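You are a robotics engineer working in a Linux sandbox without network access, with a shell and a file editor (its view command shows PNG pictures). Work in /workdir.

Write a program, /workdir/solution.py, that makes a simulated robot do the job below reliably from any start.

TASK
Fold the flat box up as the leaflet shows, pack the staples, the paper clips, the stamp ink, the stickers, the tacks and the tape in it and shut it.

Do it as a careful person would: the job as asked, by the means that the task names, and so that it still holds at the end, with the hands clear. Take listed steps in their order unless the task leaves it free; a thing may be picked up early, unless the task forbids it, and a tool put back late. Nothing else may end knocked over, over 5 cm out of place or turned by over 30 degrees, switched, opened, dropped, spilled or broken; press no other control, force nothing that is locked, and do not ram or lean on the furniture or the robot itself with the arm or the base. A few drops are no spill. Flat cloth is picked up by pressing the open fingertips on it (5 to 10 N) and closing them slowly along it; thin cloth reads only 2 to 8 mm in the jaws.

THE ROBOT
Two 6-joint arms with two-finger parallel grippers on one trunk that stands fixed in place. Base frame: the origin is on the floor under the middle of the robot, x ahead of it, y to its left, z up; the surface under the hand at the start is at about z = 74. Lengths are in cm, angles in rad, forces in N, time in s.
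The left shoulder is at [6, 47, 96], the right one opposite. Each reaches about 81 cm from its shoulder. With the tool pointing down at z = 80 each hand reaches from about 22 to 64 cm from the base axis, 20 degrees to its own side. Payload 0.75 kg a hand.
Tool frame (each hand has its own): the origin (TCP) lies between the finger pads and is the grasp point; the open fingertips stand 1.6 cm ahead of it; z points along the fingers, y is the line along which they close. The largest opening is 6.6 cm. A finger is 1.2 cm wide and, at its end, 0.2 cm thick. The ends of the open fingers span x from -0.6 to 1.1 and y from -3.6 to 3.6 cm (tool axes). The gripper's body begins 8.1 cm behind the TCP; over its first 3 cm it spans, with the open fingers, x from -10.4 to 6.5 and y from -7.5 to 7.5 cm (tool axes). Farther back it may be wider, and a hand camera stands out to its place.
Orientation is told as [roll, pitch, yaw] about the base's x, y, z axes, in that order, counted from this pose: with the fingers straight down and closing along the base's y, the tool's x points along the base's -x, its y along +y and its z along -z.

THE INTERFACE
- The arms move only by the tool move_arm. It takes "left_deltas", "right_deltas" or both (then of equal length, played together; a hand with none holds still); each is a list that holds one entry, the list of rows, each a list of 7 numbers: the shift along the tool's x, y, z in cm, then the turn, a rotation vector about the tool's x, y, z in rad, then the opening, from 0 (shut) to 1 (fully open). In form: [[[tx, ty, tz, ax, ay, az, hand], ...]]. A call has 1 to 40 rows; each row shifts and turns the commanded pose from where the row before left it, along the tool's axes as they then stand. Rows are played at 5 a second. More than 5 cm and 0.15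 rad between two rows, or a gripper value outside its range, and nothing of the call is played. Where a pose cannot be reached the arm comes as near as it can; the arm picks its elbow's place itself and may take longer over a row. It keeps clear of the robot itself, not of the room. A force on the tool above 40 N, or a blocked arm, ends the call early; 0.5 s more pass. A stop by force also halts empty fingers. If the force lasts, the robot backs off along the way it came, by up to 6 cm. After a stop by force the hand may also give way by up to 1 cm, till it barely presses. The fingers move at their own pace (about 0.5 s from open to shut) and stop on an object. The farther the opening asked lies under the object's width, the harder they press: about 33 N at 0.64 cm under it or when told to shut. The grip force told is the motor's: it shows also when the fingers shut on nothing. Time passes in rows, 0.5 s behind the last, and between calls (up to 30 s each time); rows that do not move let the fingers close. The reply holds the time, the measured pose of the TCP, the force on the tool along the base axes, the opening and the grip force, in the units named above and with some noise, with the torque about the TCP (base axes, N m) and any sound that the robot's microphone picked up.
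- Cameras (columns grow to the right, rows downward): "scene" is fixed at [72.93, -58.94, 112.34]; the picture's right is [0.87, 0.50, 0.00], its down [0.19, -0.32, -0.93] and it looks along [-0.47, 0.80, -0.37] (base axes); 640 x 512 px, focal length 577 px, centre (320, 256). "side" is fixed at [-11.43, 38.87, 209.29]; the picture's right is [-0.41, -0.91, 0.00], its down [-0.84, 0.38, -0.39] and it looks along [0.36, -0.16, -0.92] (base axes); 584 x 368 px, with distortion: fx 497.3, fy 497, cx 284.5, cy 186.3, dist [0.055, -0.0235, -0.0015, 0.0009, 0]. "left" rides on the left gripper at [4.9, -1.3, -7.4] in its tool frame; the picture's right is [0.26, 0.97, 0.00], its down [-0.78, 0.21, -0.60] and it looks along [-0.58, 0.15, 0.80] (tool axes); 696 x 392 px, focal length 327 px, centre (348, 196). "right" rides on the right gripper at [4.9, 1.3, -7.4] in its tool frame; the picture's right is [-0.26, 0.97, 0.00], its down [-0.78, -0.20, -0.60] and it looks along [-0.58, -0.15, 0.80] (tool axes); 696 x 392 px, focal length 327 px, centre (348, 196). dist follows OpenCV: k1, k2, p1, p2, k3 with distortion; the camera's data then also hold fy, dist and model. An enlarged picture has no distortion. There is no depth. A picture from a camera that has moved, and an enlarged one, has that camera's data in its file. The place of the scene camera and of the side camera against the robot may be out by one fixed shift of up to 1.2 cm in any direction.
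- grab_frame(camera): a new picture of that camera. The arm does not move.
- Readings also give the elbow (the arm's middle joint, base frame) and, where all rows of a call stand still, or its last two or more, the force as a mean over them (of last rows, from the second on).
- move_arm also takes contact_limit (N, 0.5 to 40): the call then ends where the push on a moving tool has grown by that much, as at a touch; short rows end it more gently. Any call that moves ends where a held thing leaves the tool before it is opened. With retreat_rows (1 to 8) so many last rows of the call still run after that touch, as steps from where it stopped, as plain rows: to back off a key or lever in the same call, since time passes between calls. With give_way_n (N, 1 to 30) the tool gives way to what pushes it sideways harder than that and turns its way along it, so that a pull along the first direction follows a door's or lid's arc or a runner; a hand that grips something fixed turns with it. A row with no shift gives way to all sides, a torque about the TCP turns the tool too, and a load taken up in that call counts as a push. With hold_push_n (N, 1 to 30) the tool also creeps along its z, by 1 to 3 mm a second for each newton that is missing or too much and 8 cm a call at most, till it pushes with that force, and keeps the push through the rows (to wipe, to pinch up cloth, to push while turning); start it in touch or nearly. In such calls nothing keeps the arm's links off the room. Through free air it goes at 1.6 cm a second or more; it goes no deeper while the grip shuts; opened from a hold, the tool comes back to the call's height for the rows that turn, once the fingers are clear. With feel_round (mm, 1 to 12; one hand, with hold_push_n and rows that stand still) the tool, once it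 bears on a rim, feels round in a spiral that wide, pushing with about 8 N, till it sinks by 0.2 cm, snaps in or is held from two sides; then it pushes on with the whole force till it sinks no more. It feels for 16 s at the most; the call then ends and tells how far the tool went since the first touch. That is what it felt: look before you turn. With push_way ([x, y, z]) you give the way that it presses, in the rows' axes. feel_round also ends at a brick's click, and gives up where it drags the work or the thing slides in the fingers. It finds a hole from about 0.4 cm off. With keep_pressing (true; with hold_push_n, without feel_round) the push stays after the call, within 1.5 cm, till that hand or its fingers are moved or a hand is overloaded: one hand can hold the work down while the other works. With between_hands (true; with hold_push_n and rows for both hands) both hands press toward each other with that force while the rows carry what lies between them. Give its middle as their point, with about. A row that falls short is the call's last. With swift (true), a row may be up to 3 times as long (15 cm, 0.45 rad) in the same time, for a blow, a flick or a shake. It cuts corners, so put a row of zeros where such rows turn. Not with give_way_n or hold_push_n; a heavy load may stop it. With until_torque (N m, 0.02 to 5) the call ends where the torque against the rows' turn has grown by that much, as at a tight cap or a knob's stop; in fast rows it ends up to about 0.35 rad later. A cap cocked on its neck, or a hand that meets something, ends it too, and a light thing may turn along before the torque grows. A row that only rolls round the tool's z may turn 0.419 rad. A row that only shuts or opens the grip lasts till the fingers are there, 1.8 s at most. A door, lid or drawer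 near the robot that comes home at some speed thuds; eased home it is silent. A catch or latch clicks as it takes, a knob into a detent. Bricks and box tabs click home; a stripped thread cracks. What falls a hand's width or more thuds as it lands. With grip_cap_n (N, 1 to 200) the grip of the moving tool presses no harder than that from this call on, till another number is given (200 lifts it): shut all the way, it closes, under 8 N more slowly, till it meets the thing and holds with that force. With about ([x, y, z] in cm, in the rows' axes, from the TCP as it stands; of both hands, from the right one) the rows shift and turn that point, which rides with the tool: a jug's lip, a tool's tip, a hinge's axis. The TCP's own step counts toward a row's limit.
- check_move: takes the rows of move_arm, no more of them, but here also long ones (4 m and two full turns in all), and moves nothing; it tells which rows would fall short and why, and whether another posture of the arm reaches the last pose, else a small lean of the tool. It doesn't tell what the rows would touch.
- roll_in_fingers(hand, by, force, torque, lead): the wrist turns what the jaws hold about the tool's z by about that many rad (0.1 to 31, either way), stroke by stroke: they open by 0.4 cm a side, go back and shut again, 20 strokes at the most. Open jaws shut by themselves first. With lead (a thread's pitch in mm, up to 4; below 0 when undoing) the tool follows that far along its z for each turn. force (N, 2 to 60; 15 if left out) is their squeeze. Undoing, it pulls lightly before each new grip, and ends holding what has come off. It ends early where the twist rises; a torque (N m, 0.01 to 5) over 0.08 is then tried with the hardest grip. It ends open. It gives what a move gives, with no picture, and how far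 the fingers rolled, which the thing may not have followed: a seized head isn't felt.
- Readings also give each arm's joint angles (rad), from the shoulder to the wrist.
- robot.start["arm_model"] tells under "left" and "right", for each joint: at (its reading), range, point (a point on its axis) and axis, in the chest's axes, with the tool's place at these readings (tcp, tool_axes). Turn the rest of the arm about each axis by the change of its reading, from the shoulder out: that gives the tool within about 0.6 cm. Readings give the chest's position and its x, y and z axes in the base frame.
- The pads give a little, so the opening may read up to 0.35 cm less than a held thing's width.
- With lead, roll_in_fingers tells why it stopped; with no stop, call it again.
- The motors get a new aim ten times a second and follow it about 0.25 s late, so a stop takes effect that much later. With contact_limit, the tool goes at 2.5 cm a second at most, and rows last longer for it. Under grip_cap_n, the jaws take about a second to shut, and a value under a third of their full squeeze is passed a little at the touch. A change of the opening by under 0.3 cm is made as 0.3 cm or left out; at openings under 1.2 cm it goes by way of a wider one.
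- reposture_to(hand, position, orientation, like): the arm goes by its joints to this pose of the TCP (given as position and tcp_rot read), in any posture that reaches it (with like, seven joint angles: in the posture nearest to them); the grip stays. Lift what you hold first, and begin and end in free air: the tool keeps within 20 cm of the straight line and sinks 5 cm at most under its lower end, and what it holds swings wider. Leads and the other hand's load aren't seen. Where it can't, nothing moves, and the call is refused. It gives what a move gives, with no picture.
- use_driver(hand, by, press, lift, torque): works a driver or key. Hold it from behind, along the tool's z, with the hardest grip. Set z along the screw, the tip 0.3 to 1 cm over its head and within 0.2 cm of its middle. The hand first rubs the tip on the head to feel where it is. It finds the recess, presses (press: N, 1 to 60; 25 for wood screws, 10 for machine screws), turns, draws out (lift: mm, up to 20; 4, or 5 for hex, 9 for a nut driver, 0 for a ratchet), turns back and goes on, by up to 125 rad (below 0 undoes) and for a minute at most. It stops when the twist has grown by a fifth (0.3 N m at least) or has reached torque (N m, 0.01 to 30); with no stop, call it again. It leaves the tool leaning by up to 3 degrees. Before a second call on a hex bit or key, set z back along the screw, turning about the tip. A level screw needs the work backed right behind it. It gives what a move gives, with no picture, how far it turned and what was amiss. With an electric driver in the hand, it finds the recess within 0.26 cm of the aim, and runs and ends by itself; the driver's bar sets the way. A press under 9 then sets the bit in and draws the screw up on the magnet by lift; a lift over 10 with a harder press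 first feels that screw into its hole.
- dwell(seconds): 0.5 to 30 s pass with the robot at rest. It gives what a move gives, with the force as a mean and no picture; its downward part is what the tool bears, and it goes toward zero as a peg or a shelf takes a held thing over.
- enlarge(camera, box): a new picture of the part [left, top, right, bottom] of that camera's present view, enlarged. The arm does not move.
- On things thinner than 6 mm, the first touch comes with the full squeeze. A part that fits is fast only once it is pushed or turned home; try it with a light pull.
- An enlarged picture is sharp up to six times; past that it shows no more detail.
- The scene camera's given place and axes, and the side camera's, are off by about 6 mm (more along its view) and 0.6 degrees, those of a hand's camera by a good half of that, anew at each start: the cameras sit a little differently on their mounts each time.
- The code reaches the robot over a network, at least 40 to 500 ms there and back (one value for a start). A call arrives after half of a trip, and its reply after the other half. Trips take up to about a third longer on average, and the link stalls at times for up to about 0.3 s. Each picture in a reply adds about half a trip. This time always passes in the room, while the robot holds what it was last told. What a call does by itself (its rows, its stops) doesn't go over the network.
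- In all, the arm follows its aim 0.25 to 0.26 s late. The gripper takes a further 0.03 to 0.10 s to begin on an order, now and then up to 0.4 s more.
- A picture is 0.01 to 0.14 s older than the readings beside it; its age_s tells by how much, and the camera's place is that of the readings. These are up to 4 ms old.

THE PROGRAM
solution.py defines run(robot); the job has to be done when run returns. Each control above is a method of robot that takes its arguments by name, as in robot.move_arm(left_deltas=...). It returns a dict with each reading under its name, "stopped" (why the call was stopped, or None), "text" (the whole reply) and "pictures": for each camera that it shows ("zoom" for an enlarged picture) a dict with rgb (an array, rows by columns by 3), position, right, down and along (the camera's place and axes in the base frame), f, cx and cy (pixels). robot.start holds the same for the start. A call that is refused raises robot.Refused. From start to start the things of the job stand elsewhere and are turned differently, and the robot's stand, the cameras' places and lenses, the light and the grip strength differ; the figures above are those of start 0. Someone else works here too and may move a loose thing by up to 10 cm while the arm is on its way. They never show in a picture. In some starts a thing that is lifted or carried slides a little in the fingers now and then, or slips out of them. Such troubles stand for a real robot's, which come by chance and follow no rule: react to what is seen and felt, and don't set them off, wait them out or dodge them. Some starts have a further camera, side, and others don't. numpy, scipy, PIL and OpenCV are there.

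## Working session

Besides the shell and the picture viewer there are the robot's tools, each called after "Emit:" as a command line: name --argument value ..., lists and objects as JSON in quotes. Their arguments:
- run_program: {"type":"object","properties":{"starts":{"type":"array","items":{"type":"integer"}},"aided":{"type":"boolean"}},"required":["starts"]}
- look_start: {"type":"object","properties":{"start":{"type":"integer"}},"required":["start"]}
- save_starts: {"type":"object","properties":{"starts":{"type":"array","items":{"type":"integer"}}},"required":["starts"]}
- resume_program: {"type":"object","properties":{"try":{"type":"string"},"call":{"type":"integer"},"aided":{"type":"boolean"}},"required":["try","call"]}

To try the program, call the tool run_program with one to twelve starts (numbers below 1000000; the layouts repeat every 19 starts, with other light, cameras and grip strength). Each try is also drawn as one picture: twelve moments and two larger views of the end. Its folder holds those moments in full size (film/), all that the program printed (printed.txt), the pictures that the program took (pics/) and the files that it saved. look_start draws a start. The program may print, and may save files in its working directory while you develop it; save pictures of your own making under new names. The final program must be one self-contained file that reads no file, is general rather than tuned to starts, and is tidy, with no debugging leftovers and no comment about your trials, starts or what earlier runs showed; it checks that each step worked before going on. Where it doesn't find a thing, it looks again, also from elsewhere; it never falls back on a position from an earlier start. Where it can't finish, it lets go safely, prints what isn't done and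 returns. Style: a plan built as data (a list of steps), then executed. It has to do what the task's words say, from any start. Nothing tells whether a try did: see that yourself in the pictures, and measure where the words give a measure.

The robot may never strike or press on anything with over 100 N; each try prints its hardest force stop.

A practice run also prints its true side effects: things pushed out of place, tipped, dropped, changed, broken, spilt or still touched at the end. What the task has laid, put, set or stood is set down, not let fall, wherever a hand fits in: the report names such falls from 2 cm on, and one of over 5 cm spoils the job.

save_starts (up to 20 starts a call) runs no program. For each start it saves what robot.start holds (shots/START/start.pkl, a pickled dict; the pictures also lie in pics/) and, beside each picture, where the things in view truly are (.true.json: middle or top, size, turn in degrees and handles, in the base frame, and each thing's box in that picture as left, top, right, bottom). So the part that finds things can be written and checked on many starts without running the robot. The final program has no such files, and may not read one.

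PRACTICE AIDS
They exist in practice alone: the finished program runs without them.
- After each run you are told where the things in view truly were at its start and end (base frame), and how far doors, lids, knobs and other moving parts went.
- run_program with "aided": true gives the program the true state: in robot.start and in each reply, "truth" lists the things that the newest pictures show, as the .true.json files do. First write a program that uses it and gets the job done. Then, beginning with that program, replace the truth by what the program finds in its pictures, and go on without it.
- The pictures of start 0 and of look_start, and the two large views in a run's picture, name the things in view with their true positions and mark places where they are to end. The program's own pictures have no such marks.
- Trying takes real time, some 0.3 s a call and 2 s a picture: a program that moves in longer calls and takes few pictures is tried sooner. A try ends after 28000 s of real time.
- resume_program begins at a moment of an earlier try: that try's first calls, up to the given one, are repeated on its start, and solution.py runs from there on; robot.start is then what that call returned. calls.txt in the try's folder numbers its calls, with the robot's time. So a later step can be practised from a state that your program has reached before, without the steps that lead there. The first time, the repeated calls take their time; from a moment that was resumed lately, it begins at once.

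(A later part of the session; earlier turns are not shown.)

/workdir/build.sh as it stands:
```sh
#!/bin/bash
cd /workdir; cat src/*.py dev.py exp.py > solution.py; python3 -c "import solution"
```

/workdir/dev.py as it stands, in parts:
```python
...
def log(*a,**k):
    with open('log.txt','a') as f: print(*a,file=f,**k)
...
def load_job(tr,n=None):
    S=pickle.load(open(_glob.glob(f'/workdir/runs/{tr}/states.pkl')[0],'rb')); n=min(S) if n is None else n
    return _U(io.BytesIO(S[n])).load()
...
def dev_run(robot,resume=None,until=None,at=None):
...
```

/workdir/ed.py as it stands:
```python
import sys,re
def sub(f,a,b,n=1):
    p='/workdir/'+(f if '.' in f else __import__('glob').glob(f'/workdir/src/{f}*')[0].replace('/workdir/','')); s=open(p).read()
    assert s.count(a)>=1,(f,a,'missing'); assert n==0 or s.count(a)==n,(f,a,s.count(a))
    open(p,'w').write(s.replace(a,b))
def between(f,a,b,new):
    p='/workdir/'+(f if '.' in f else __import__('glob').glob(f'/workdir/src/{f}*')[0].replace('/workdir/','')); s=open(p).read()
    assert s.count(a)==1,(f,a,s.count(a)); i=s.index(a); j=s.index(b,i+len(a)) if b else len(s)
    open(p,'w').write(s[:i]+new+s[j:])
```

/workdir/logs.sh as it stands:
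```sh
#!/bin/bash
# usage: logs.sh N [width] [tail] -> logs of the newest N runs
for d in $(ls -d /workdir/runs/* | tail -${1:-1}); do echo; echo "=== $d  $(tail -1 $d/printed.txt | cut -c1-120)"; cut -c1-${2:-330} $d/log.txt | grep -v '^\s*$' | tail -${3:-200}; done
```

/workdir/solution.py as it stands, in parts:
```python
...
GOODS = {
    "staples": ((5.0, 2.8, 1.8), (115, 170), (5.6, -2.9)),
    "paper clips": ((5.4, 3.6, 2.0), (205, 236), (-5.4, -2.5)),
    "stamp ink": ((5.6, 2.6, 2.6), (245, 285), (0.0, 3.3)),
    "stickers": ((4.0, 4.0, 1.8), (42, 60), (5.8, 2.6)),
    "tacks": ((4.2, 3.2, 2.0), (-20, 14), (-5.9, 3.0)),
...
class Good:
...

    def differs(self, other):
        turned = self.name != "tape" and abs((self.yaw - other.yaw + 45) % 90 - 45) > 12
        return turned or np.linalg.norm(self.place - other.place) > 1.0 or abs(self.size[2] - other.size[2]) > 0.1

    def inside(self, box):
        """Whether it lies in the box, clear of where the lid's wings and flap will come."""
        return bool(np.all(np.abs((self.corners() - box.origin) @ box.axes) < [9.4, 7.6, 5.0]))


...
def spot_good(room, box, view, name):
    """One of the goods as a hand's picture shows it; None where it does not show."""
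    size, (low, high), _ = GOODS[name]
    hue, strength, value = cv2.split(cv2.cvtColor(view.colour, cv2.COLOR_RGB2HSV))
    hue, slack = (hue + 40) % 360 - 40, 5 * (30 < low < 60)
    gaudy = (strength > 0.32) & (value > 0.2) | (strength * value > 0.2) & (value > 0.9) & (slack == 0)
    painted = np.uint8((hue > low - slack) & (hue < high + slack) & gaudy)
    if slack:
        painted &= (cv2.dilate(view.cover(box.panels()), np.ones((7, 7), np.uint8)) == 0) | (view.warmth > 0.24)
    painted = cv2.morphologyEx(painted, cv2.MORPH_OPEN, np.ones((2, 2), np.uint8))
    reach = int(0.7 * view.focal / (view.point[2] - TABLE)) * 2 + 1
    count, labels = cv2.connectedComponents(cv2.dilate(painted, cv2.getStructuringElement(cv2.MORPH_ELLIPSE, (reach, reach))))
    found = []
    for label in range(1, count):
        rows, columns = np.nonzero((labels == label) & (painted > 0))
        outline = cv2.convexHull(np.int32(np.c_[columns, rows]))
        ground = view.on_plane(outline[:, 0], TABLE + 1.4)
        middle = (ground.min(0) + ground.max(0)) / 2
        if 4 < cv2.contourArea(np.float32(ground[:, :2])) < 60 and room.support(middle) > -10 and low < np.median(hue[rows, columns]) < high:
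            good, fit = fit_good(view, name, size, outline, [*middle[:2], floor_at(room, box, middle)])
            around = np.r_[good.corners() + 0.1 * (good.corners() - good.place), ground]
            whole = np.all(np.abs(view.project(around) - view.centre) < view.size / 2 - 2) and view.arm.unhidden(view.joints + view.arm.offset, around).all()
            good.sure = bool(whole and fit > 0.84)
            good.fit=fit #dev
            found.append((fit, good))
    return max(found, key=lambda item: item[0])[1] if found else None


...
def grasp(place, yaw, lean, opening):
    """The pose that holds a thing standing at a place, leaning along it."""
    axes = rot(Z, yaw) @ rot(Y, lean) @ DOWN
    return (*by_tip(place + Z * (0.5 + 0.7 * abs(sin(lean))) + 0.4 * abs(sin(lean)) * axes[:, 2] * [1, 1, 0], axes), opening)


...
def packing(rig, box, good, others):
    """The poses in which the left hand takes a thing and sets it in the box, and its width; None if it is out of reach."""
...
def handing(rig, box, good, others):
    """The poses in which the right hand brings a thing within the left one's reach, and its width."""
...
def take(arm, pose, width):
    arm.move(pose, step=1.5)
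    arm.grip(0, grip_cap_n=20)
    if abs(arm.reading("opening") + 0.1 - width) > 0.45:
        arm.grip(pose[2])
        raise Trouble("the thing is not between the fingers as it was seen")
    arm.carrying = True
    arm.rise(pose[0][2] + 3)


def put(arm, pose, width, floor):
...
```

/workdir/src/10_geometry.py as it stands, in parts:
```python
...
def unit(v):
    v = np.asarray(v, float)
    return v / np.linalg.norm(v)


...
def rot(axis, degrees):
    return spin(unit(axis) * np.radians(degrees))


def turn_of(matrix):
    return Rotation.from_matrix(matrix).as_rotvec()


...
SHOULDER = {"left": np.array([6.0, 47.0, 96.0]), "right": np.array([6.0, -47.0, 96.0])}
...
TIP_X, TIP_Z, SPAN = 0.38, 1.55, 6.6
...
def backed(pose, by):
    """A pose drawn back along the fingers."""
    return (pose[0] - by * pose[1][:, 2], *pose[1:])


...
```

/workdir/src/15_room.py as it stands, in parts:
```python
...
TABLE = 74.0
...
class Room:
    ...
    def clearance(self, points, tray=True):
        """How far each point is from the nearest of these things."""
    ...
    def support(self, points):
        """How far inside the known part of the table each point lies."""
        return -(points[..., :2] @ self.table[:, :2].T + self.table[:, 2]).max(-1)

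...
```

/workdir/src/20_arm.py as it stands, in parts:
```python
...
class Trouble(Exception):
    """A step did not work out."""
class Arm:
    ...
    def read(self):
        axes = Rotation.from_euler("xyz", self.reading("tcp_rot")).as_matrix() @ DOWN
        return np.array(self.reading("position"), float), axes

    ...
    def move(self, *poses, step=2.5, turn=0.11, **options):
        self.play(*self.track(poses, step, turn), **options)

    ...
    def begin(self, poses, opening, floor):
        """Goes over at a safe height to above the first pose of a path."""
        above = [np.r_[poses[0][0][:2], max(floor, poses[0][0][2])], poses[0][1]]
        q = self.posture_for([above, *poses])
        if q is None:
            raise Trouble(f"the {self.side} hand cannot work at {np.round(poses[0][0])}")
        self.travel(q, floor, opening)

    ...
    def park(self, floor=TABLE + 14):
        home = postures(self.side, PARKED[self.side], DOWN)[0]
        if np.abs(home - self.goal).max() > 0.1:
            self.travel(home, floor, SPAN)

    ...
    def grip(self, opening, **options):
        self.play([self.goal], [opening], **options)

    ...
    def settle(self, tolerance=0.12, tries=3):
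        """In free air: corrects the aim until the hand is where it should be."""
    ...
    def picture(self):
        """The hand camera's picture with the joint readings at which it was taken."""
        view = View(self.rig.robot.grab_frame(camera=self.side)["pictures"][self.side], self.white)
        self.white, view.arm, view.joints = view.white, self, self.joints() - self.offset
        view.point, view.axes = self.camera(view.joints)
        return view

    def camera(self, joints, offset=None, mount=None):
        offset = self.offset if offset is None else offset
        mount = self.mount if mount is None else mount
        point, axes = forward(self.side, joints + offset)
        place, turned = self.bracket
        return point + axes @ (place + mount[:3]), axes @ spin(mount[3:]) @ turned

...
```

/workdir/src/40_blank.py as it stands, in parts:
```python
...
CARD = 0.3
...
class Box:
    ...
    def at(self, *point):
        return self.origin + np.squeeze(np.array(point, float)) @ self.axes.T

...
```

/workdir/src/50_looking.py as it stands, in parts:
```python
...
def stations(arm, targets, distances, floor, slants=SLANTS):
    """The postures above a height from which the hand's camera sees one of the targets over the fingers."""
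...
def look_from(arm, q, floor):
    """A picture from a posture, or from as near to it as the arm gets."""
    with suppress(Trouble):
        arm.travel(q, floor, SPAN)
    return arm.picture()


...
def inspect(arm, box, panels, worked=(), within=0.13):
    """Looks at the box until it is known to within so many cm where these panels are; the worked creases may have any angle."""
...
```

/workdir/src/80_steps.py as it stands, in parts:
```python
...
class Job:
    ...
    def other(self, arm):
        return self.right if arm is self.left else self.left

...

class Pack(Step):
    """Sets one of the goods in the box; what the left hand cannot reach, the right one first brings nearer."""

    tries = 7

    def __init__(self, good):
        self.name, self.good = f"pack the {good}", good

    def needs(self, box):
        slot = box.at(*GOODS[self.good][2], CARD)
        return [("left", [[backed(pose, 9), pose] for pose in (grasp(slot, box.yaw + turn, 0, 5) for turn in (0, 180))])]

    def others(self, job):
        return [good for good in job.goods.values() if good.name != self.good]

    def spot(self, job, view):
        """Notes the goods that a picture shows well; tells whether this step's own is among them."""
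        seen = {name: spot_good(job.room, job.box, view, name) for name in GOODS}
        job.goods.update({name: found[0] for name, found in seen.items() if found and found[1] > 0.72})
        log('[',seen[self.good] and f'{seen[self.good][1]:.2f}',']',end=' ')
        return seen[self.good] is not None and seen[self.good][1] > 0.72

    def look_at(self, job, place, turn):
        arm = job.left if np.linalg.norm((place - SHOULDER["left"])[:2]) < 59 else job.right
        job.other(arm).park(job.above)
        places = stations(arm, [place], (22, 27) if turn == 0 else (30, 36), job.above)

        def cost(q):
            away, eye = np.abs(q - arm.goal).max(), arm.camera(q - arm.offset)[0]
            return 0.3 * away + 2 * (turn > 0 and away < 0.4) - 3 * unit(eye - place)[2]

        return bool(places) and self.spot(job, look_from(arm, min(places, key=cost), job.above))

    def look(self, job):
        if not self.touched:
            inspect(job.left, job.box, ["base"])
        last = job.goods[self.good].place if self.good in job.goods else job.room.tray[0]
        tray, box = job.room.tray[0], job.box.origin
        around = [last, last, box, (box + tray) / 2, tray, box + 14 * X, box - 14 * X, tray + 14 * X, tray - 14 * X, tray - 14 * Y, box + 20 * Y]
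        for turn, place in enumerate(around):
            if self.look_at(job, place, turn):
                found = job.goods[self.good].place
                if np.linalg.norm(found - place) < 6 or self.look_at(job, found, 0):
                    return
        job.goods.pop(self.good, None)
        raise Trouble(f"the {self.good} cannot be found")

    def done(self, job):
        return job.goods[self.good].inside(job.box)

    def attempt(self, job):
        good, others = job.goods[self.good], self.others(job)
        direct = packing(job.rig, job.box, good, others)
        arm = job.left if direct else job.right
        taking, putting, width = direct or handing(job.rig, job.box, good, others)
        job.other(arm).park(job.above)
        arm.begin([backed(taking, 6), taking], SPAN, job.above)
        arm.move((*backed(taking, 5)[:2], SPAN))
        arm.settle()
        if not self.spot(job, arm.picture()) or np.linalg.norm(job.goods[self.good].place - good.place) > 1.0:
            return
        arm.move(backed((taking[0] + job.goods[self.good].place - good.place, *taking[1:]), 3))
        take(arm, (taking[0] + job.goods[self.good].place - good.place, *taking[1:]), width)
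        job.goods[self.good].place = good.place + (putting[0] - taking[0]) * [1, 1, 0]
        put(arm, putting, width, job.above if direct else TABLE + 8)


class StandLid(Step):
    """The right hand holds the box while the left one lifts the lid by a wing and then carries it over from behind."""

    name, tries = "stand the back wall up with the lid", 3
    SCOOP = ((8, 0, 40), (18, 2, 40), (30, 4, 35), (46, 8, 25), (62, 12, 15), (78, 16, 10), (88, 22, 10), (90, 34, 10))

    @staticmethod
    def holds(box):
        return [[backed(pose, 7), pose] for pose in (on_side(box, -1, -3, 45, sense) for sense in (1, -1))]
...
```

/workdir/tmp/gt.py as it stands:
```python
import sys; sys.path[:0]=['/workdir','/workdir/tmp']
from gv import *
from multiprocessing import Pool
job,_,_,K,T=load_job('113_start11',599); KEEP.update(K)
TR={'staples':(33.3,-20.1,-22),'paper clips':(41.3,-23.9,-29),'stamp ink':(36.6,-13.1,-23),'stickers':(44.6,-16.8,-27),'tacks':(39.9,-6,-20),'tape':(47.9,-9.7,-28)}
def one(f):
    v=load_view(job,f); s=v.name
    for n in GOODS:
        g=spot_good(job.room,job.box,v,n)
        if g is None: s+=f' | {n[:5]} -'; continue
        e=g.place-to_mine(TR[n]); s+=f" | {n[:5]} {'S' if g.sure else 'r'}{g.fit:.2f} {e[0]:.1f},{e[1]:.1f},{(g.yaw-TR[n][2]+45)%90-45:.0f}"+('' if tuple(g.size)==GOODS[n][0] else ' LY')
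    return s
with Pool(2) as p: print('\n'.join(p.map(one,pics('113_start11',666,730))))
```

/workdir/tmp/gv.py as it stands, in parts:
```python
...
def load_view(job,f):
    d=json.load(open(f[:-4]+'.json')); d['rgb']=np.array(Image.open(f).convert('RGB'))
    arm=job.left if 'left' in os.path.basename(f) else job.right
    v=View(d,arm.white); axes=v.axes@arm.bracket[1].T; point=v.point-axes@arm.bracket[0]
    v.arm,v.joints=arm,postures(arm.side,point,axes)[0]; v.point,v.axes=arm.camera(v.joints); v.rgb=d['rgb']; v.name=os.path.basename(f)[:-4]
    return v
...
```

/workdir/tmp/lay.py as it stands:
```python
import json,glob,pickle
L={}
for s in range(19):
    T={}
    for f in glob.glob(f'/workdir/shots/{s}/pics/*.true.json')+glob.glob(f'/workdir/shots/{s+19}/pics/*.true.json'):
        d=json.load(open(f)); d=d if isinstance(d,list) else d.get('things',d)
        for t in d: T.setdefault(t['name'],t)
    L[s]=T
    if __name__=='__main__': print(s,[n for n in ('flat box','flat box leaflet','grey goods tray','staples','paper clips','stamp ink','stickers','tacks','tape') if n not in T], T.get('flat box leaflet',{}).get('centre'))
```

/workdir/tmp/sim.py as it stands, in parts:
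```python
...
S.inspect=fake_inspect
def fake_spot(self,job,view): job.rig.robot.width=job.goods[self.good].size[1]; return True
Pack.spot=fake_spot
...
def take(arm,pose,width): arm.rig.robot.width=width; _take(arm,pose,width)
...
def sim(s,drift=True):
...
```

```bash
cd /workdir && cat > tmp/g2.py <<'EOF'
import sys; sys.path[:0]=['/workdir','/workdir/tmp']
from gv import *
job=load_job('113_start11',599)[0]
v=load_view(job,'/workdir/runs/113_start11/pics/670_right.png')
h,s,val=cv2.split(cv2.cvtColor(v.colour,cv2.COLOR_RGB2HSV))
print(v.white)
for y in range(86,134,3): print(y,' '.join(f"{h[y,x]:3.0f}/{s[y,x]:.2f}/{val[y,x]:.1f}" for x in (306,311,314,325,345,365,375,380)))
v=load_view(job,'/workdir/runs/113_start11/pics/668_right.png')
h,s,val=cv2.split(cv2.cvtColor(v.colour,cv2.COLOR_RGB2HSV))
for y in range(92,138,3): print(y,' '.join(f"{h[y,x]:3.0f}/{s[y,x]:.2f}/{val[y,x]:.1f}" for x in (250,258,270,290,310,318,322,330)))
EOF
python3 tmp/g2.py
```

```text
[139.11 149.75 146.37]
86 215/0.11/0.4 194/0.11/0.4 160/0.18/0.5 181/0.14/0.3 213/0.10/0.4 215/0.11/0.4 215/0.11/0.4 217/0.11/0.4
89 220/0.11/0.4 177/0.14/0.4 151/0.15/0.8 161/0.08/1.0 189/0.10/0.4 217/0.10/0.4 213/0.13/0.4 219/0.12/0.4
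92 221/0.11/0.4 172/0.16/0.4 151/0.10/0.9 170/0.05/1.1 273/0.02/1.5 173/0.14/0.3 213/0.12/0.4 224/0.10/0.4
95 218/0.11/0.4 167/0.17/0.4 157/0.08/0.9 238/0.01/1.3 285/0.03/1.7 155/0.10/1.0 153/0.19/0.6 212/0.11/0.4
98 217/0.11/0.4 159/0.18/0.5 156/0.06/1.0 256/0.02/1.2 306/0.04/1.7 168/0.06/1.2 147/0.17/0.9 201/0.12/0.4
101 225/0.10/0.4 157/0.18/0.5 160/0.04/1.0 244/0.02/1.2 298/0.03/1.7 261/0.02/1.4 147/0.16/0.9 216/0.12/0.3
104 225/0.09/0.4 155/0.18/0.6 162/0.03/1.1 231/0.03/1.1 283/0.03/1.7 238/0.02/1.2 149/0.18/0.8 219/0.13/0.3
107 225/0.12/0.4 151/0.16/0.7 163/0.03/1.1 263/0.01/1.3 267/0.03/1.6 233/0.03/1.1 147/0.22/0.7 212/0.13/0.3
110 213/0.11/0.4 148/0.18/0.7 151/0.15/0.8 161/0.06/1.0 265/0.02/1.5 249/0.01/1.3 147/0.26/0.5 208/0.12/0.3
113 213/0.12/0.4 149/0.18/0.7 149/0.17/0.8 154/0.11/1.0 180/0.04/1.2 266/0.01/1.3 151/0.31/0.4 217/0.12/0.3
116 214/0.11/0.4 149/0.18/0.7 149/0.18/0.7 156/0.08/1.0 162/0.06/1.1 153/0.07/1.1 151/0.35/0.3 223/0.13/0.3
119 212/0.12/0.4 149/0.20/0.7 151/0.20/0.7 152/0.08/1.0 158/0.05/1.1 151/0.18/0.9 158/0.30/0.3 214/0.13/0.4
122 203/0.11/0.4 149/0.22/0.6 148/0.20/0.7 150/0.16/0.8 152/0.06/1.1 149/0.20/0.9 167/0.26/0.2 224/0.11/0.4
125 221/0.11/0.4 195/0.14/0.4 173/0.15/0.4 147/0.20/0.6 149/0.16/0.9 147/0.22/0.8 184/0.16/0.2 215/0.14/0.4
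128 219/0.12/0.4 216/0.13/0.4 223/0.11/0.4 205/0.13/0.3 151/0.21/0.7 147/0.23/0.8 208/0.14/0.3 217/0.13/0.4
131 216/0.13/0.4 216/0.11/0.4 217/0.12/0.4 218/0.12/0.4 202/0.14/0.4 149/0.24/0.7 218/0.13/0.4 222/0.12/0.5
92 223/0.11/0.5 251/0.23/0.5 223/0.13/0.4 217/0.11/0.4 229/0.11/0.4 223/0.11/0.4 214/0.12/0.4 224/0.12/0.4
95 222/0.12/0.5 261/0.42/0.7 256/0.34/0.5 223/0.11/0.3 225/0.11/0.4 215/0.11/0.4 214/0.11/0.4 222/0.12/0.4
98 225/0.10/0.5 271/0.11/1.1 259/0.32/0.7 250/0.26/0.4 221/0.11/0.4 219/0.11/0.4 232/0.10/0.4 219/0.10/0.4
101 217/0.12/0.4 283/0.04/1.1 281/0.02/1.2 257/0.26/0.7 244/0.17/0.4 228/0.12/0.4 222/0.11/0.4 220/0.10/0.4
104 226/0.11/0.5 295/0.03/1.1 309/0.01/0.9 281/0.04/1.1 255/0.17/0.9 254/0.15/0.8 234/0.16/0.3 219/0.11/0.4
107 228/0.12/0.5 319/0.02/1.1 274/0.01/0.9 260/0.01/1.0 257/0.05/1.2 259/0.13/1.1 253/0.46/0.2 230/0.10/0.4
110 229/0.13/0.5 291/0.02/1.1 346/0.01/1.1 210/0.03/0.8 244/0.01/1.2 259/0.13/1.0 262/0.47/0.2 224/0.12/0.3
113 232/0.13/0.5 260/0.37/0.7 275/0.06/1.1 317/0.00/1.0 236/0.02/1.1 257/0.16/0.8 264/0.46/0.2 219/0.13/0.3
116 240/0.14/0.5 261/0.47/0.7 262/0.30/0.7 292/0.02/1.1 222/0.02/1.0 255/0.21/0.6 263/0.46/0.2 223/0.12/0.3
119 239/0.14/0.5 261/0.47/0.7 262/0.21/0.8 256/0.24/0.7 271/0.02/1.2 257/0.27/0.5 263/0.40/0.2 226/0.12/0.4
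122 240/0.15/0.5 261/0.46/0.7 265/0.19/0.9 259/0.26/0.7 254/0.13/0.9 257/0.40/0.4 260/0.41/0.2 219/0.12/0.4
125 226/0.13/0.5 257/0.32/0.6 260/0.39/0.7 260/0.28/0.7 256/0.21/0.9 260/0.44/0.3 256/0.37/0.2 224/0.12/0.4
128 215/0.12/0.5 230/0.12/0.5 252/0.25/0.5 259/0.32/0.7 257/0.22/0.8 258/0.48/0.2 255/0.30/0.2 218/0.12/0.4
131 217/0.12/0.5 221/0.13/0.5 225/0.12/0.4 252/0.26/0.5 256/0.23/0.8 257/0.53/0.2 247/0.20/0.2 218/0.12/0.4
134 221/0.12/0.5 219/0.11/0.5 218/0.12/0.4 228/0.12/0.4 255/0.25/0.6 251/0.37/0.2 237/0.13/0.3 221/0.12/0.4
137 220/0.12/0.5 225/0.12/0.5 218/0.12/0.4 223/0.13/0.4 226/0.14/0.4 228/0.13/0.4 217/0.12/0.4 221/0.10/0.4
```

```bash
cd /workdir && cat > e_.py <<'EOF'
from ed import *
sub('70','(strength > 0.32) & (value > 0.2) | (strength * value > 0.2) & (value > 0.9) & (slack == 0)','(strength > 0.32) & (value > 0.17) | (strength > 0.15) & (strength * value > 0.115) & (slack == 0)')
sub('70','''        if 4 < cv2.contourArea(np.float32(ground[:, :2])) < 60 and room.support(middle) > -10 and low < np.median(hue[rows, columns]) < high:
''','''        possible = room.support(middle) > -10 and room.clearance(middle, False) > 0
        if possible and 4 < cv2.contourArea(np.float32(ground[:, :2])) < 60 and low < np.median(hue[rows, columns]) < high:
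''')
sub('70','''            found.append((fit, good))
    return max(found, key=lambda item: item[0])[1] if found else None
''','''            found += [(fit, good)] * (fit > 0.5)
    return max(found, key=lambda item: item[0])[1] if found else None
''')
between('80','class Pack(Step)','class StandLid','''class Pack(Step):
    """Sets one of the goods in the box; what the left hand cannot reach, the right one first brings nearer."""

    tries = 8

    def __init__(self, good):
        self.name, self.good = f"pack the {good}", good

    def needs(self, box):
        slot = box.at(*GOODS[self.good][2], CARD)
        return [("left", [[backed(pose, 9), pose] for pose in (grasp(slot, box.yaw + turn, 0, 5) for turn in (0, 180))])]

    def spot(self, job, view):
        """Notes the goods that a picture shows; tells whether it is now sure where this step's own is."""
        seen = {name: spot_good(job.room, job.box, view, name) for name in GOODS}
        for name, good in seen.items():
            known = job.goods.get(name)
            if good and (good.sure or not known or np.linalg.norm(good.place - known.place) > 2.5):
                job.goods[name] = good
        log('[',seen[self.good] and f'{seen[self.good].fit:.2f}'+'S'*seen[self.good].sure,']',end=' ')
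        if not seen[self.good]:
            job.goods.pop(self.good, None)
        return self.good in job.goods and job.goods[self.good].sure

    @staticmethod
    def look_at(job, place, earlier):
        """A picture of a place, as steeply from above as can be, and not from where an earlier one was taken."""
        arm = job.left if np.linalg.norm((place - SHOULDER["left"])[:2]) < 56 else job.right
        job.other(arm).park(job.above)

        def cost(q):
            eye = arm.camera(q - arm.offset)[0]
            return 0.15 * np.abs(q - arm.goal).max() - 4 * unit(eye - place)[2] + sum(np.linalg.norm(eye - view.point) < 7 for view in earlier)

        return look_from(arm, min(stations(arm, [place], (22, 28, 34), job.above), key=cost, default=arm.goal), job.above)

    def look(self, job):
        if not self.touched:
            inspect(job.left, job.box, ["base"])
            if self.good in job.goods and job.goods[self.good].sure and not self.done(job):
                return
        tray, box, views = job.room.tray[0], job.box.origin, []
        around = [tray, box, (box + tray) / 2, tray + 14 * X, tray - 12 * X, tray - 14 * Y, box + 16 * X, box - 14 * X, box + 20 * Y]
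        while len(views) < 14 and (around or self.good in job.goods):
            views.append(self.look_at(job, job.goods[self.good].place if self.good in job.goods else around.pop(0), views))
            if self.spot(job, views[-1]):
                return
        raise Trouble(f"the {self.good} cannot be found")

    def done(self, job):
        return job.goods[self.good].inside(job.box)

    def attempt(self, job):
        for _ in range(3):
            good, others = job.goods[self.good], [good for good in job.goods.values() if good.name != self.good]
            direct = packing(job.rig, job.box, good, others)
            arm = job.left if direct else job.right
            taking, putting, width = direct or handing(job.rig, job.box, good, others)
            above = (*backed((taking[0] + 2 * taking[1][:, 0], taking[1]), 5.5), SPAN)
            job.other(arm).park(job.above)
            arm.begin([above, taking], SPAN, job.above)
            arm.move(above)
            arm.settle()
            if not self.spot(job, arm.picture()):
                return
            seen = job.goods[self.good]
            if not seen.differs(good):
                turn = rot(Z, 0 if self.good == "tape" else (seen.yaw - good.yaw + 45) % 90 - 45)
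                take(arm, (seen.place + turn @ (taking[0] - good.place), turn @ taking[1], taking[2]), width)
                seen.move_with(taking, putting)
                put(arm, putting, width, job.above if direct else TABLE + 8)
                return


''')
sub('70','''    def inside(self, box):''','''    def move_with(self, taking, putting):
        turn = putting[1] @ taking[1].T
        self.place = self.place + putting[0] - taking[0]
        self.yaw += np.degrees(turn_of(turn)[2])

    def inside(self, box):''')
sub('70','''    arm.move(pose, step=1.5)
    arm.grip(0, grip_cap_n=20)''','''    arm.move(backed(pose, 3.5))
    arm.settle()
    arm.move(pose, step=1.0)
    arm.grip(0, grip_cap_n=20)''')
EOF
python3 e_.py && ./build.sh && python3 tmp/gt.py | head -13
```

```text
666_right | stapl - | paper r0.91 0.2,-0.1,-1 | stamp S0.96 -0.1,0.2,0 | stick S0.89 0.3,0.1,-3 | tacks - | tape r0.95 0.4,0.4,-43
668_right | stapl r0.80 0.5,-0.4,5 | paper S0.91 0.1,-0.2,1 | stamp S0.94 0.0,0.2,0 | stick S0.89 0.2,0.1,1 | tacks r0.89 0.3,-0.1,5 LY | tape S0.96 0.3,0.2,20
670_right | stapl r0.79 0.2,-0.4,18 LY | paper r0.76 -1.1,0.5,38 LY | stamp - | stick r0.82 0.2,-0.1,1 | tacks - | tape -
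673_left | stapl - | paper - | stamp - | stick - | tacks - | tape -
675_left | stapl - | paper - | stamp - | stick - | tacks r0.80 0.3,0.7,-2 LY | tape -
678_right | stapl r0.77 -0.1,0.3,7 LY | paper S0.92 0.1,-0.1,-1 | stamp S0.97 -0.0,0.2,-1 | stick S0.90 0.3,0.1,1 | tacks r0.71 0.9,-0.6,33 LY | tape r0.95 0.4,0.2,13
681_left | stapl - | paper - | stamp - | stick - | tacks - | tape -
683_left | stapl - | paper - | stamp - | stick - | tacks r0.97 0.4,-0.1,-1 | tape -
686_right | stapl r0.81 -0.2,0.2,-0 | paper - | stamp S0.96 -0.1,0.4,0 | stick r0.93 0.1,0.3,-1 | tacks - | tape S0.96 0.2,0.5,-30
688_right | stapl r0.77 0.2,0.0,1 | paper r0.89 0.4,0.1,-1 | stamp r0.85 0.4,0.5,-1 | stick - | tacks - | tape r0.89 0.6,0.4,39
690_right | stapl S0.94 0.3,-0.1,-0 | paper S0.91 0.5,-0.1,3 | stamp S0.94 0.4,0.2,-1 | stick S0.92 0.6,0.1,-3 | tacks - | tape r0.63 0.7,0.0,17
692_right | stapl S0.97 0.2,0.2,-0 | paper S0.89 0.4,0.1,3 | stamp r0.93 0.2,0.6,0 | stick r0.78 -0.2,-0.4,-3 LY | tacks r0.91 0.5,0.6,-1 | tape -
694_right | stapl r0.54 2.3,-0.6,28 LY | paper S0.88 0.1,0.3,3 | stamp - | stick r0.95 0.3,0.6,-1 | tacks - | tape r0.96 0.4,0.7,30
```

```bash
cd /workdir && cat > e_.py <<'EOF'
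from ed import *
sub('70','''        turned = self.name != "tape" and abs((self.yaw - other.yaw + 45) % 90 - 45) > 12
        return turned or np.linalg.norm(self.place - other.place) > 1.0 or abs(self.size[2] - other.size[2]) > 0.1
''','''        return abs(self.turned_from(other)) > 12 or np.linalg.norm(self.place - other.place) > 1.0 or self.size[2] != other.size[2]
''')
sub('70','''    def differs(self, other):''','''    def turned_from(self, other):
        alike = 90 if self.size[0] == self.size[1] else 180
        return 0.0 if self.name == "tape" else (self.yaw - other.yaw + alike / 2) % alike - alike / 2

    def differs(self, other):''')
sub('70','self.place = self.place + putting[0] - taking[0]','self.place = putting[0] + turn @ (self.place - taking[0])')
sub('70','good.sure = bool(whole and fit > 0.84)','good.sure = bool(whole and fit > (0.84 if good.size[2] == size[2] else 0.9))')
sub('80','''                turn = rot(Z, 0 if self.good == "tape" else (seen.yaw - good.yaw + 45) % 90 - 45)
                take(arm, (seen.place + turn @ (taking[0] - good.place), turn @ taking[1], taking[2]), width)
''','''                turn = rot(Z, seen.turned_from(good))
                taking = seen.place + turn @ (taking[0] - good.place), turn @ taking[1], taking[2]
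                take(arm, taking, width)
''')
s=open('tmp/sim.py').read()
s=s.replace("def fake_spot(self,job,view): job.rig.robot.width=job.goods[self.good].size[1]; return True","Good.sure=True\ndef fake_spot(self,job,view): job.rig.robot.width=job.goods[self.good].size[1]; return True")
open('tmp/sim.py','w').write(s)
EOF
python3 e_.py && cat > exp.py <<'EOF'
def run(robot):
    dev_run(robot, resume=("113_start11",599))
EOF
./build.sh && python3 tmp/sim.py 11 | cut -c1-900
```

```text
11: done t=1101 cpu=13 
   feel how high the box lies: touches 6 
   turn in the right front ear: [43. 24. -3.] -> [38. 26. -4.] m0.3 -> 3.4 
   raise the front wall: [38. 26. -4.] -> [38. 22. -7.] m0.3 -> 2.7 
   roll the inner wall over the ears: [38. 22. -7.] -> [40. 20. -1.] m-1.5 -> 2.6 stapl:r[30 -1] stapl:l[46 15] paper:r[30 -1] paper:l[35 16] stamp:r[31 -1] stamp:l[40 22] stick:r[30 -1] stick:l[46 21] tacks:l[34 22] tape:r[30 -1] tape:l[40 16]
   worst {}
```

Emit:
resume_program --try "113_start11" --call 599 --aided true

```text
start 11: the program ran to its end; ended at 1997 s after 486 calls; force stops 0; side effects: none; picture: runs/114_start11/film.png
truly, at the start (base frame, cm): flat box middle [42.7, 23.6, 74.1], turned -3.0 degrees; staples middle [33.3, -20.1, 75.3], turned -22.0 degrees; flat box inside top [42.7, 23.8, 74.3], turned -3.0 degrees; paper clips middle [41.3, -23.9, 75.4], turned -29.0 degrees; stamp ink middle [36.6, -13.1, 75.7], turned -23.0 degrees; stickers middle [44.6, -16.8, 75.3], turned -27.0 degrees; tacks middle [39.9, -6.0, 75.4], turned -20.0 degrees; tape middle [47.9, -9.7, 75.3], turned -28.0 degrees; grey goods tray middle [40.6, -14.9, 74.6], turned -25.0 degrees; flat box left front ear middle [29.3, 13.0, 74.1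], turned to -0.0 degrees (shut 90.0, open 0.0); flat box inner wall middle [41.8, 6.4, 74.1], turned to -0.0 degrees (shut 90.0, open 0.0); flat box wall top middle [41.9, 9.3, 74.1], turned to -0.0 degrees (shut 90.0, open 0.0); flat box front wall middle [42.1, 12.3, 74.1], turned to -0.0 degrees (shut 90.0, open 0.0); flat box left side middle [29.9, 24.3, 74.1], turned to 0.0 degrees (shut 90.0, open 0.0); flat box right front ear middle [54.9, 11.7, 74.1], turned to -0.0 degrees (shut 90.0, open 0.0); flat box left back ear middle [30.5, 35.5, 74.1], turned to 0.0 degrees (shut 90.0, open 0.0)
truly, at the end (base frame, cm): flat box middle [36.7, 11.1, 74.1], turned 34.0 degrees; staples middle [39.6, 7.2, 75.2], turned -7.0 degrees; flat box inside top [36.6, 11.2, 74.3], turned 34.0 degrees; paper clips middle [31.8, 5.3, 75.3], turned 34.0 degrees; stamp ink middle [32.1, 12.5, 75.6], turned 34.0 degrees; stickers middle [37.7, 12.2, 75.2], turned 46.0 degrees; tacks middle [28.0, 9.8, 75.3], turned 34.0 degrees; tape middle [35.2, 8.7, 75.2], turned -20.0 degrees; flat box lid flap middle [24.1, 29.7, 90.1], turned to 73.4 degrees (shut 90.0, open 0.0); flat box right lid wing middle [36.0, 32.3, 82.9], turned to 38.7 degrees (shut 90.0, open 0.0); flat box lid middle [26.2, 26.6, 81.9], turned to 38.1 degrees (shut 90.0, open 0.0); flat box left lid wing middle [19.1, 20.2, 83.4], turned to 97.7 degrees (shut 90.0, open 0.0); flat box right back ear middle [37.9, 22.2, 76.8], turned to 85.7 degrees (shut 90.0, open 0.0); grey goods tray middle [40.8, -15.7, 74.6], turned -25.0 degrees; flat box back wall middle [30.4, 20.4, 74.8], turned to 14.0 degrees (shut 90.0, open 0.0); flat box left back ear middle [25.9, 14.1, 76.8], turned to 85.5 degrees (shut 90.0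, open 0.0)
truly, parts that move: flat box left front ear turns from 90 (shut) to 0 (open) degrees: -0 at the start, -0 to 89.6 on the way, 89.6 at the end; flat box inner wall turns from 90 (shut) to 0 (open) degrees: -0 at the start, -0 to 99.1 on the way, 98 at the end; flat box wall top turns from 90 (shut) to 0 (open) degrees: -0 at the start, -0 to 81.1 on the way, 81.1 at the end; flat box front wall turns from 90 (shut) to 0 (open) degrees: -0 at the start, -0 to 89.6 on the way, 89.5 at the end; flat box left side turns from 90 (shut) to 0 (open) degrees: 0 at the start, 0 to 91 on the way, 90.2 at the end; flat box right front ear turns from 90 (shut) to 0 (open) degrees: -0 at the start, -0 to 89.6 on the way, 89.6 at the end; flat box left back ear turns from 90 (shut) to 0 (open) degrees: 0 at the start, 0 to 96.4 on the way, 85.5 at the end; flat box right side turns from 90 (shut) to 0 (open) degrees: 89.5 at the start, 89.3 to 89.5 on the way, 89.3 at the end
```

```bash
cd /workdir && ./logs.sh 1 300 90
```

```text
=== /workdir/runs/114_start11  
 @599 ..[ None ] [ None ] [ None ] [ None ] [ 0.93S ] 
#616 pack staples/0 38.0,17.4,-4 good=[ 33.1 -20.5  74.4] 156  e=[ 0.3 -0. ] -2 [ 0.92S ] [ 0.96S ] 
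#640 pack staples/1 38.0,17.4,-4 good=[30.3 -1.2 74. ] 90  e=[0.2 0.4] 0 [ 0.97S ] [ 0.92S ] 
#662 pack staples/2 38.0,17.4,-4 good=[43.1 14.2 74.3] 178  e=[0.4 0.5] 2  @662 ..
#666 pack paper clips/0 38.1,17.4,-4 good=[ 41.4 -24.3  74.4] 150  e=[ 0.6 -0. ] -1 [ None ] [ 0.94 ] [ 0.90S ] 
#677 pack paper clips/1 38.1,17.4,-4 good=[ 35.9 -18.6  74.4] 152  e=[0.2 0.3] 1 [ 0.93S ] [ 0.95S ] 
#698 pack paper clips/2 38.1,17.4,-4 good=[30.2 -0.9 74. ] 92  e=[0.3 0.4] 1 [ 0.94S ] [ 0.97S ] 
#721 pack paper clips/3 38.1,17.4,-4 good=[32.1 15.7 74.3] 176  e=[0.3 0.4] 0  @721 ..
#725 pack stamp ink/0 38.1,17.4,-4 good=[ 36.4 -13.   74.4] 156  e=[0.2 0.5] -1 [ 0.94S ] [ 0.96S ] 
#746 pack stamp ink/1 38.1,17.4,-4 good=[30.4 -1.  74. ] 88  e=[0.2 0.3] -1 [ 0.96S ] [ 0.96S ] 
#770 pack stamp ink/2 38.1,17.4,-4 good=[38.2 20.8 74.3] 174  e=[0.3 0.2] -1  @770 ..
#774 pack stickers/0 38.1,17.4,-4 good=[ 45.  -17.2  74.4] 152  e=[ 0.9 -0. ] -1 [ 0.91S ] [ 0.95S ] 
#801 pack stickers/1 38.1,17.4,-4 good=[30.8 -0.9 74. ] 0  e=[0.2 0.3] 89 [ 0.94S ] [ 0.74 ] 
#824 pack stickers/2 38.1,17.4,-4 good=[44.1 19.6 74.6] 176  e=[0.1 0.2] 89  @824 ..
#828 pack tacks/0 38.0,17.4,-4 good=[39.1 -5.9 74.4] 161  e=[-0.4  0.5] 1 [ 0.95S ] [ 0.95S ] [ 0.95S ] 
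#860 pack tacks/1 38.0,17.4,-4 good=[32.  21.2 74.3] 176  e=[0.3 0.3] -1  @860 ..
#864 pack tape/0 38.1,17.4,-4 err=0.3,0.2,-0.3 good=[ 48.4 -10.1  74.4] 36  e=[1.  0.1] 64 [ 0.90S ] [ None ] [ None ] [ None ] [ 0.96S ] 
#897 pack tape/1 38.1,17.4,-4 err=0.3,0.2,-0.2 good=[29.9  0.2 74. ] 2  e=[-0.1  0. ] 66 [ 0.95S ] [ None ] [ None ] [ None ] [ None ] [ None ] [ None ] [ None ] [ None ] [ 0.71 ] [ None ] [ 0.93 ] [ None ] 
  !! TROUBLE the tape cannot be found
[ None ] [ None ] [ None ] [ None ] [ None ] [ None ] [ None ] [ 0.72 ] [ None ] [ 0.93 ] [ 0.92S ] 
#973 pack tape/3 38.1,17.4,-4 err=0.3,0.2,-0.3 good=[38.  14.8 74.3] 178  e=[ 0.3 -0.3] 71  @973 ..
#977 left lid wing/0 38.2,17.2,-4 err=0.3,0.0,-0.3 LW=91(98)  @977 
#977 right lid wing/0 38.2,17.2,-4 err=0.3,0.0,-0.3 RW=96(99)  @977 
#977 stand back wall/0 38.2,17.2,-4 err=0.3,0.0,-0.3 BW=0(0) LID=0(-0) 
   lifted 20.5,16.4 F=1,-1 o=3.5  LS=90 RW=97 WT=81 IW=98 FW=90 LBE=86 FLAP=62 ...
#1009 stand back wall/1 38.0,17.1,-4 BW=37(41) LID=19(14)  @1009 
#1009 shut lid/0 38.0,17.1,-4 BW=37(41) LID=19(14) 
   ready -9.5,11.6 F=-0,-4 o=0.0 db=0.2,-0.9,0 FLAP=66 BW=90 LID=57 RBE=90 LBE=90 
   in -7.0,9.1 F=-5,1 o=0.0 db=0.3,-0.9,0 FLAP=104 
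   down -7.3,6.6 F=-1,-1 o=0.0 db=0.3,-0.9,0 LID=67 
   home 5.9,4.0 F=2,6 o=6.6 db=0.3,-0.9,0 FLAP=50 LID=85 [0.54 0.65][0.66 0.31][0.54 0.33][0.69 0.29][0.69 0.31][0.62 0.33]
  !! TROUBLE the box is not seen clearly
[0.73 1.57][0.47 0.74][0.49 0.53][0.57 0.53][0.51 0.43][0.51 0.42]
  !! TROUBLE the box is not seen clearly
[0.79 1.89][0.45 0.76][0.76 0.55][0.44 0.98][0.79 0.36][0.72 0.55]
  !! TROUBLE the box is not seen clearly
[0.33 3.03][0.21 1.20][0.13 2.43][0.11 3.38][0.17 8.59][0.14 9.07]
  !! TROUBLE the box is not seen clearly
FAILED shut the lid the box is not seen clearly
t 1997.0
```

```bash
cd /workdir && ls && wc -l src/*.py && ls runs | tail -5 && ls runs/114_start11 runs/114_start11/film && tail -60 runs/114_start11/printed.txt | cut -c1-260
```

```text
build.sh
dev.py
dev_old.py
e_.py
ed.py
exp.py
exp_fold.py
kit.py
last.sh
logs.sh
model.py
pics
runs
shots
solution.py
src
src_bak1
src_bak2
src_bak3
src_bak4
src_bak5
start0
tmp
tools.py
vis0.py
   183 src/10_geometry.py
    43 src/15_room.py
   295 src/20_arm.py
    81 src/30_view.py
   108 src/40_blank.py
   143 src/45_matching.py
   169 src/50_looking.py
   288 src/60_folding.py
   193 src/70_goods.py
   125 src/75_placing.py
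   560 src/80_steps.py
    71 src/90_run.py
  2259 total
110_start11
111_start11
112_start11
113_start11
114_start11
runs/114_start11:
calls.txt
film
film.png
log.txt
pics
printed.txt
solution.py
states.pkl

runs/114_start11/film:
00_792s.png
01_881s.png
02_928s.png
03_1030s.png
04_1145s.png
05_1206s.png
06_1336s.png
07_1407s.png
08_1560s.png
09_1732s.png
10_1826s.png
11_1997s.png
```

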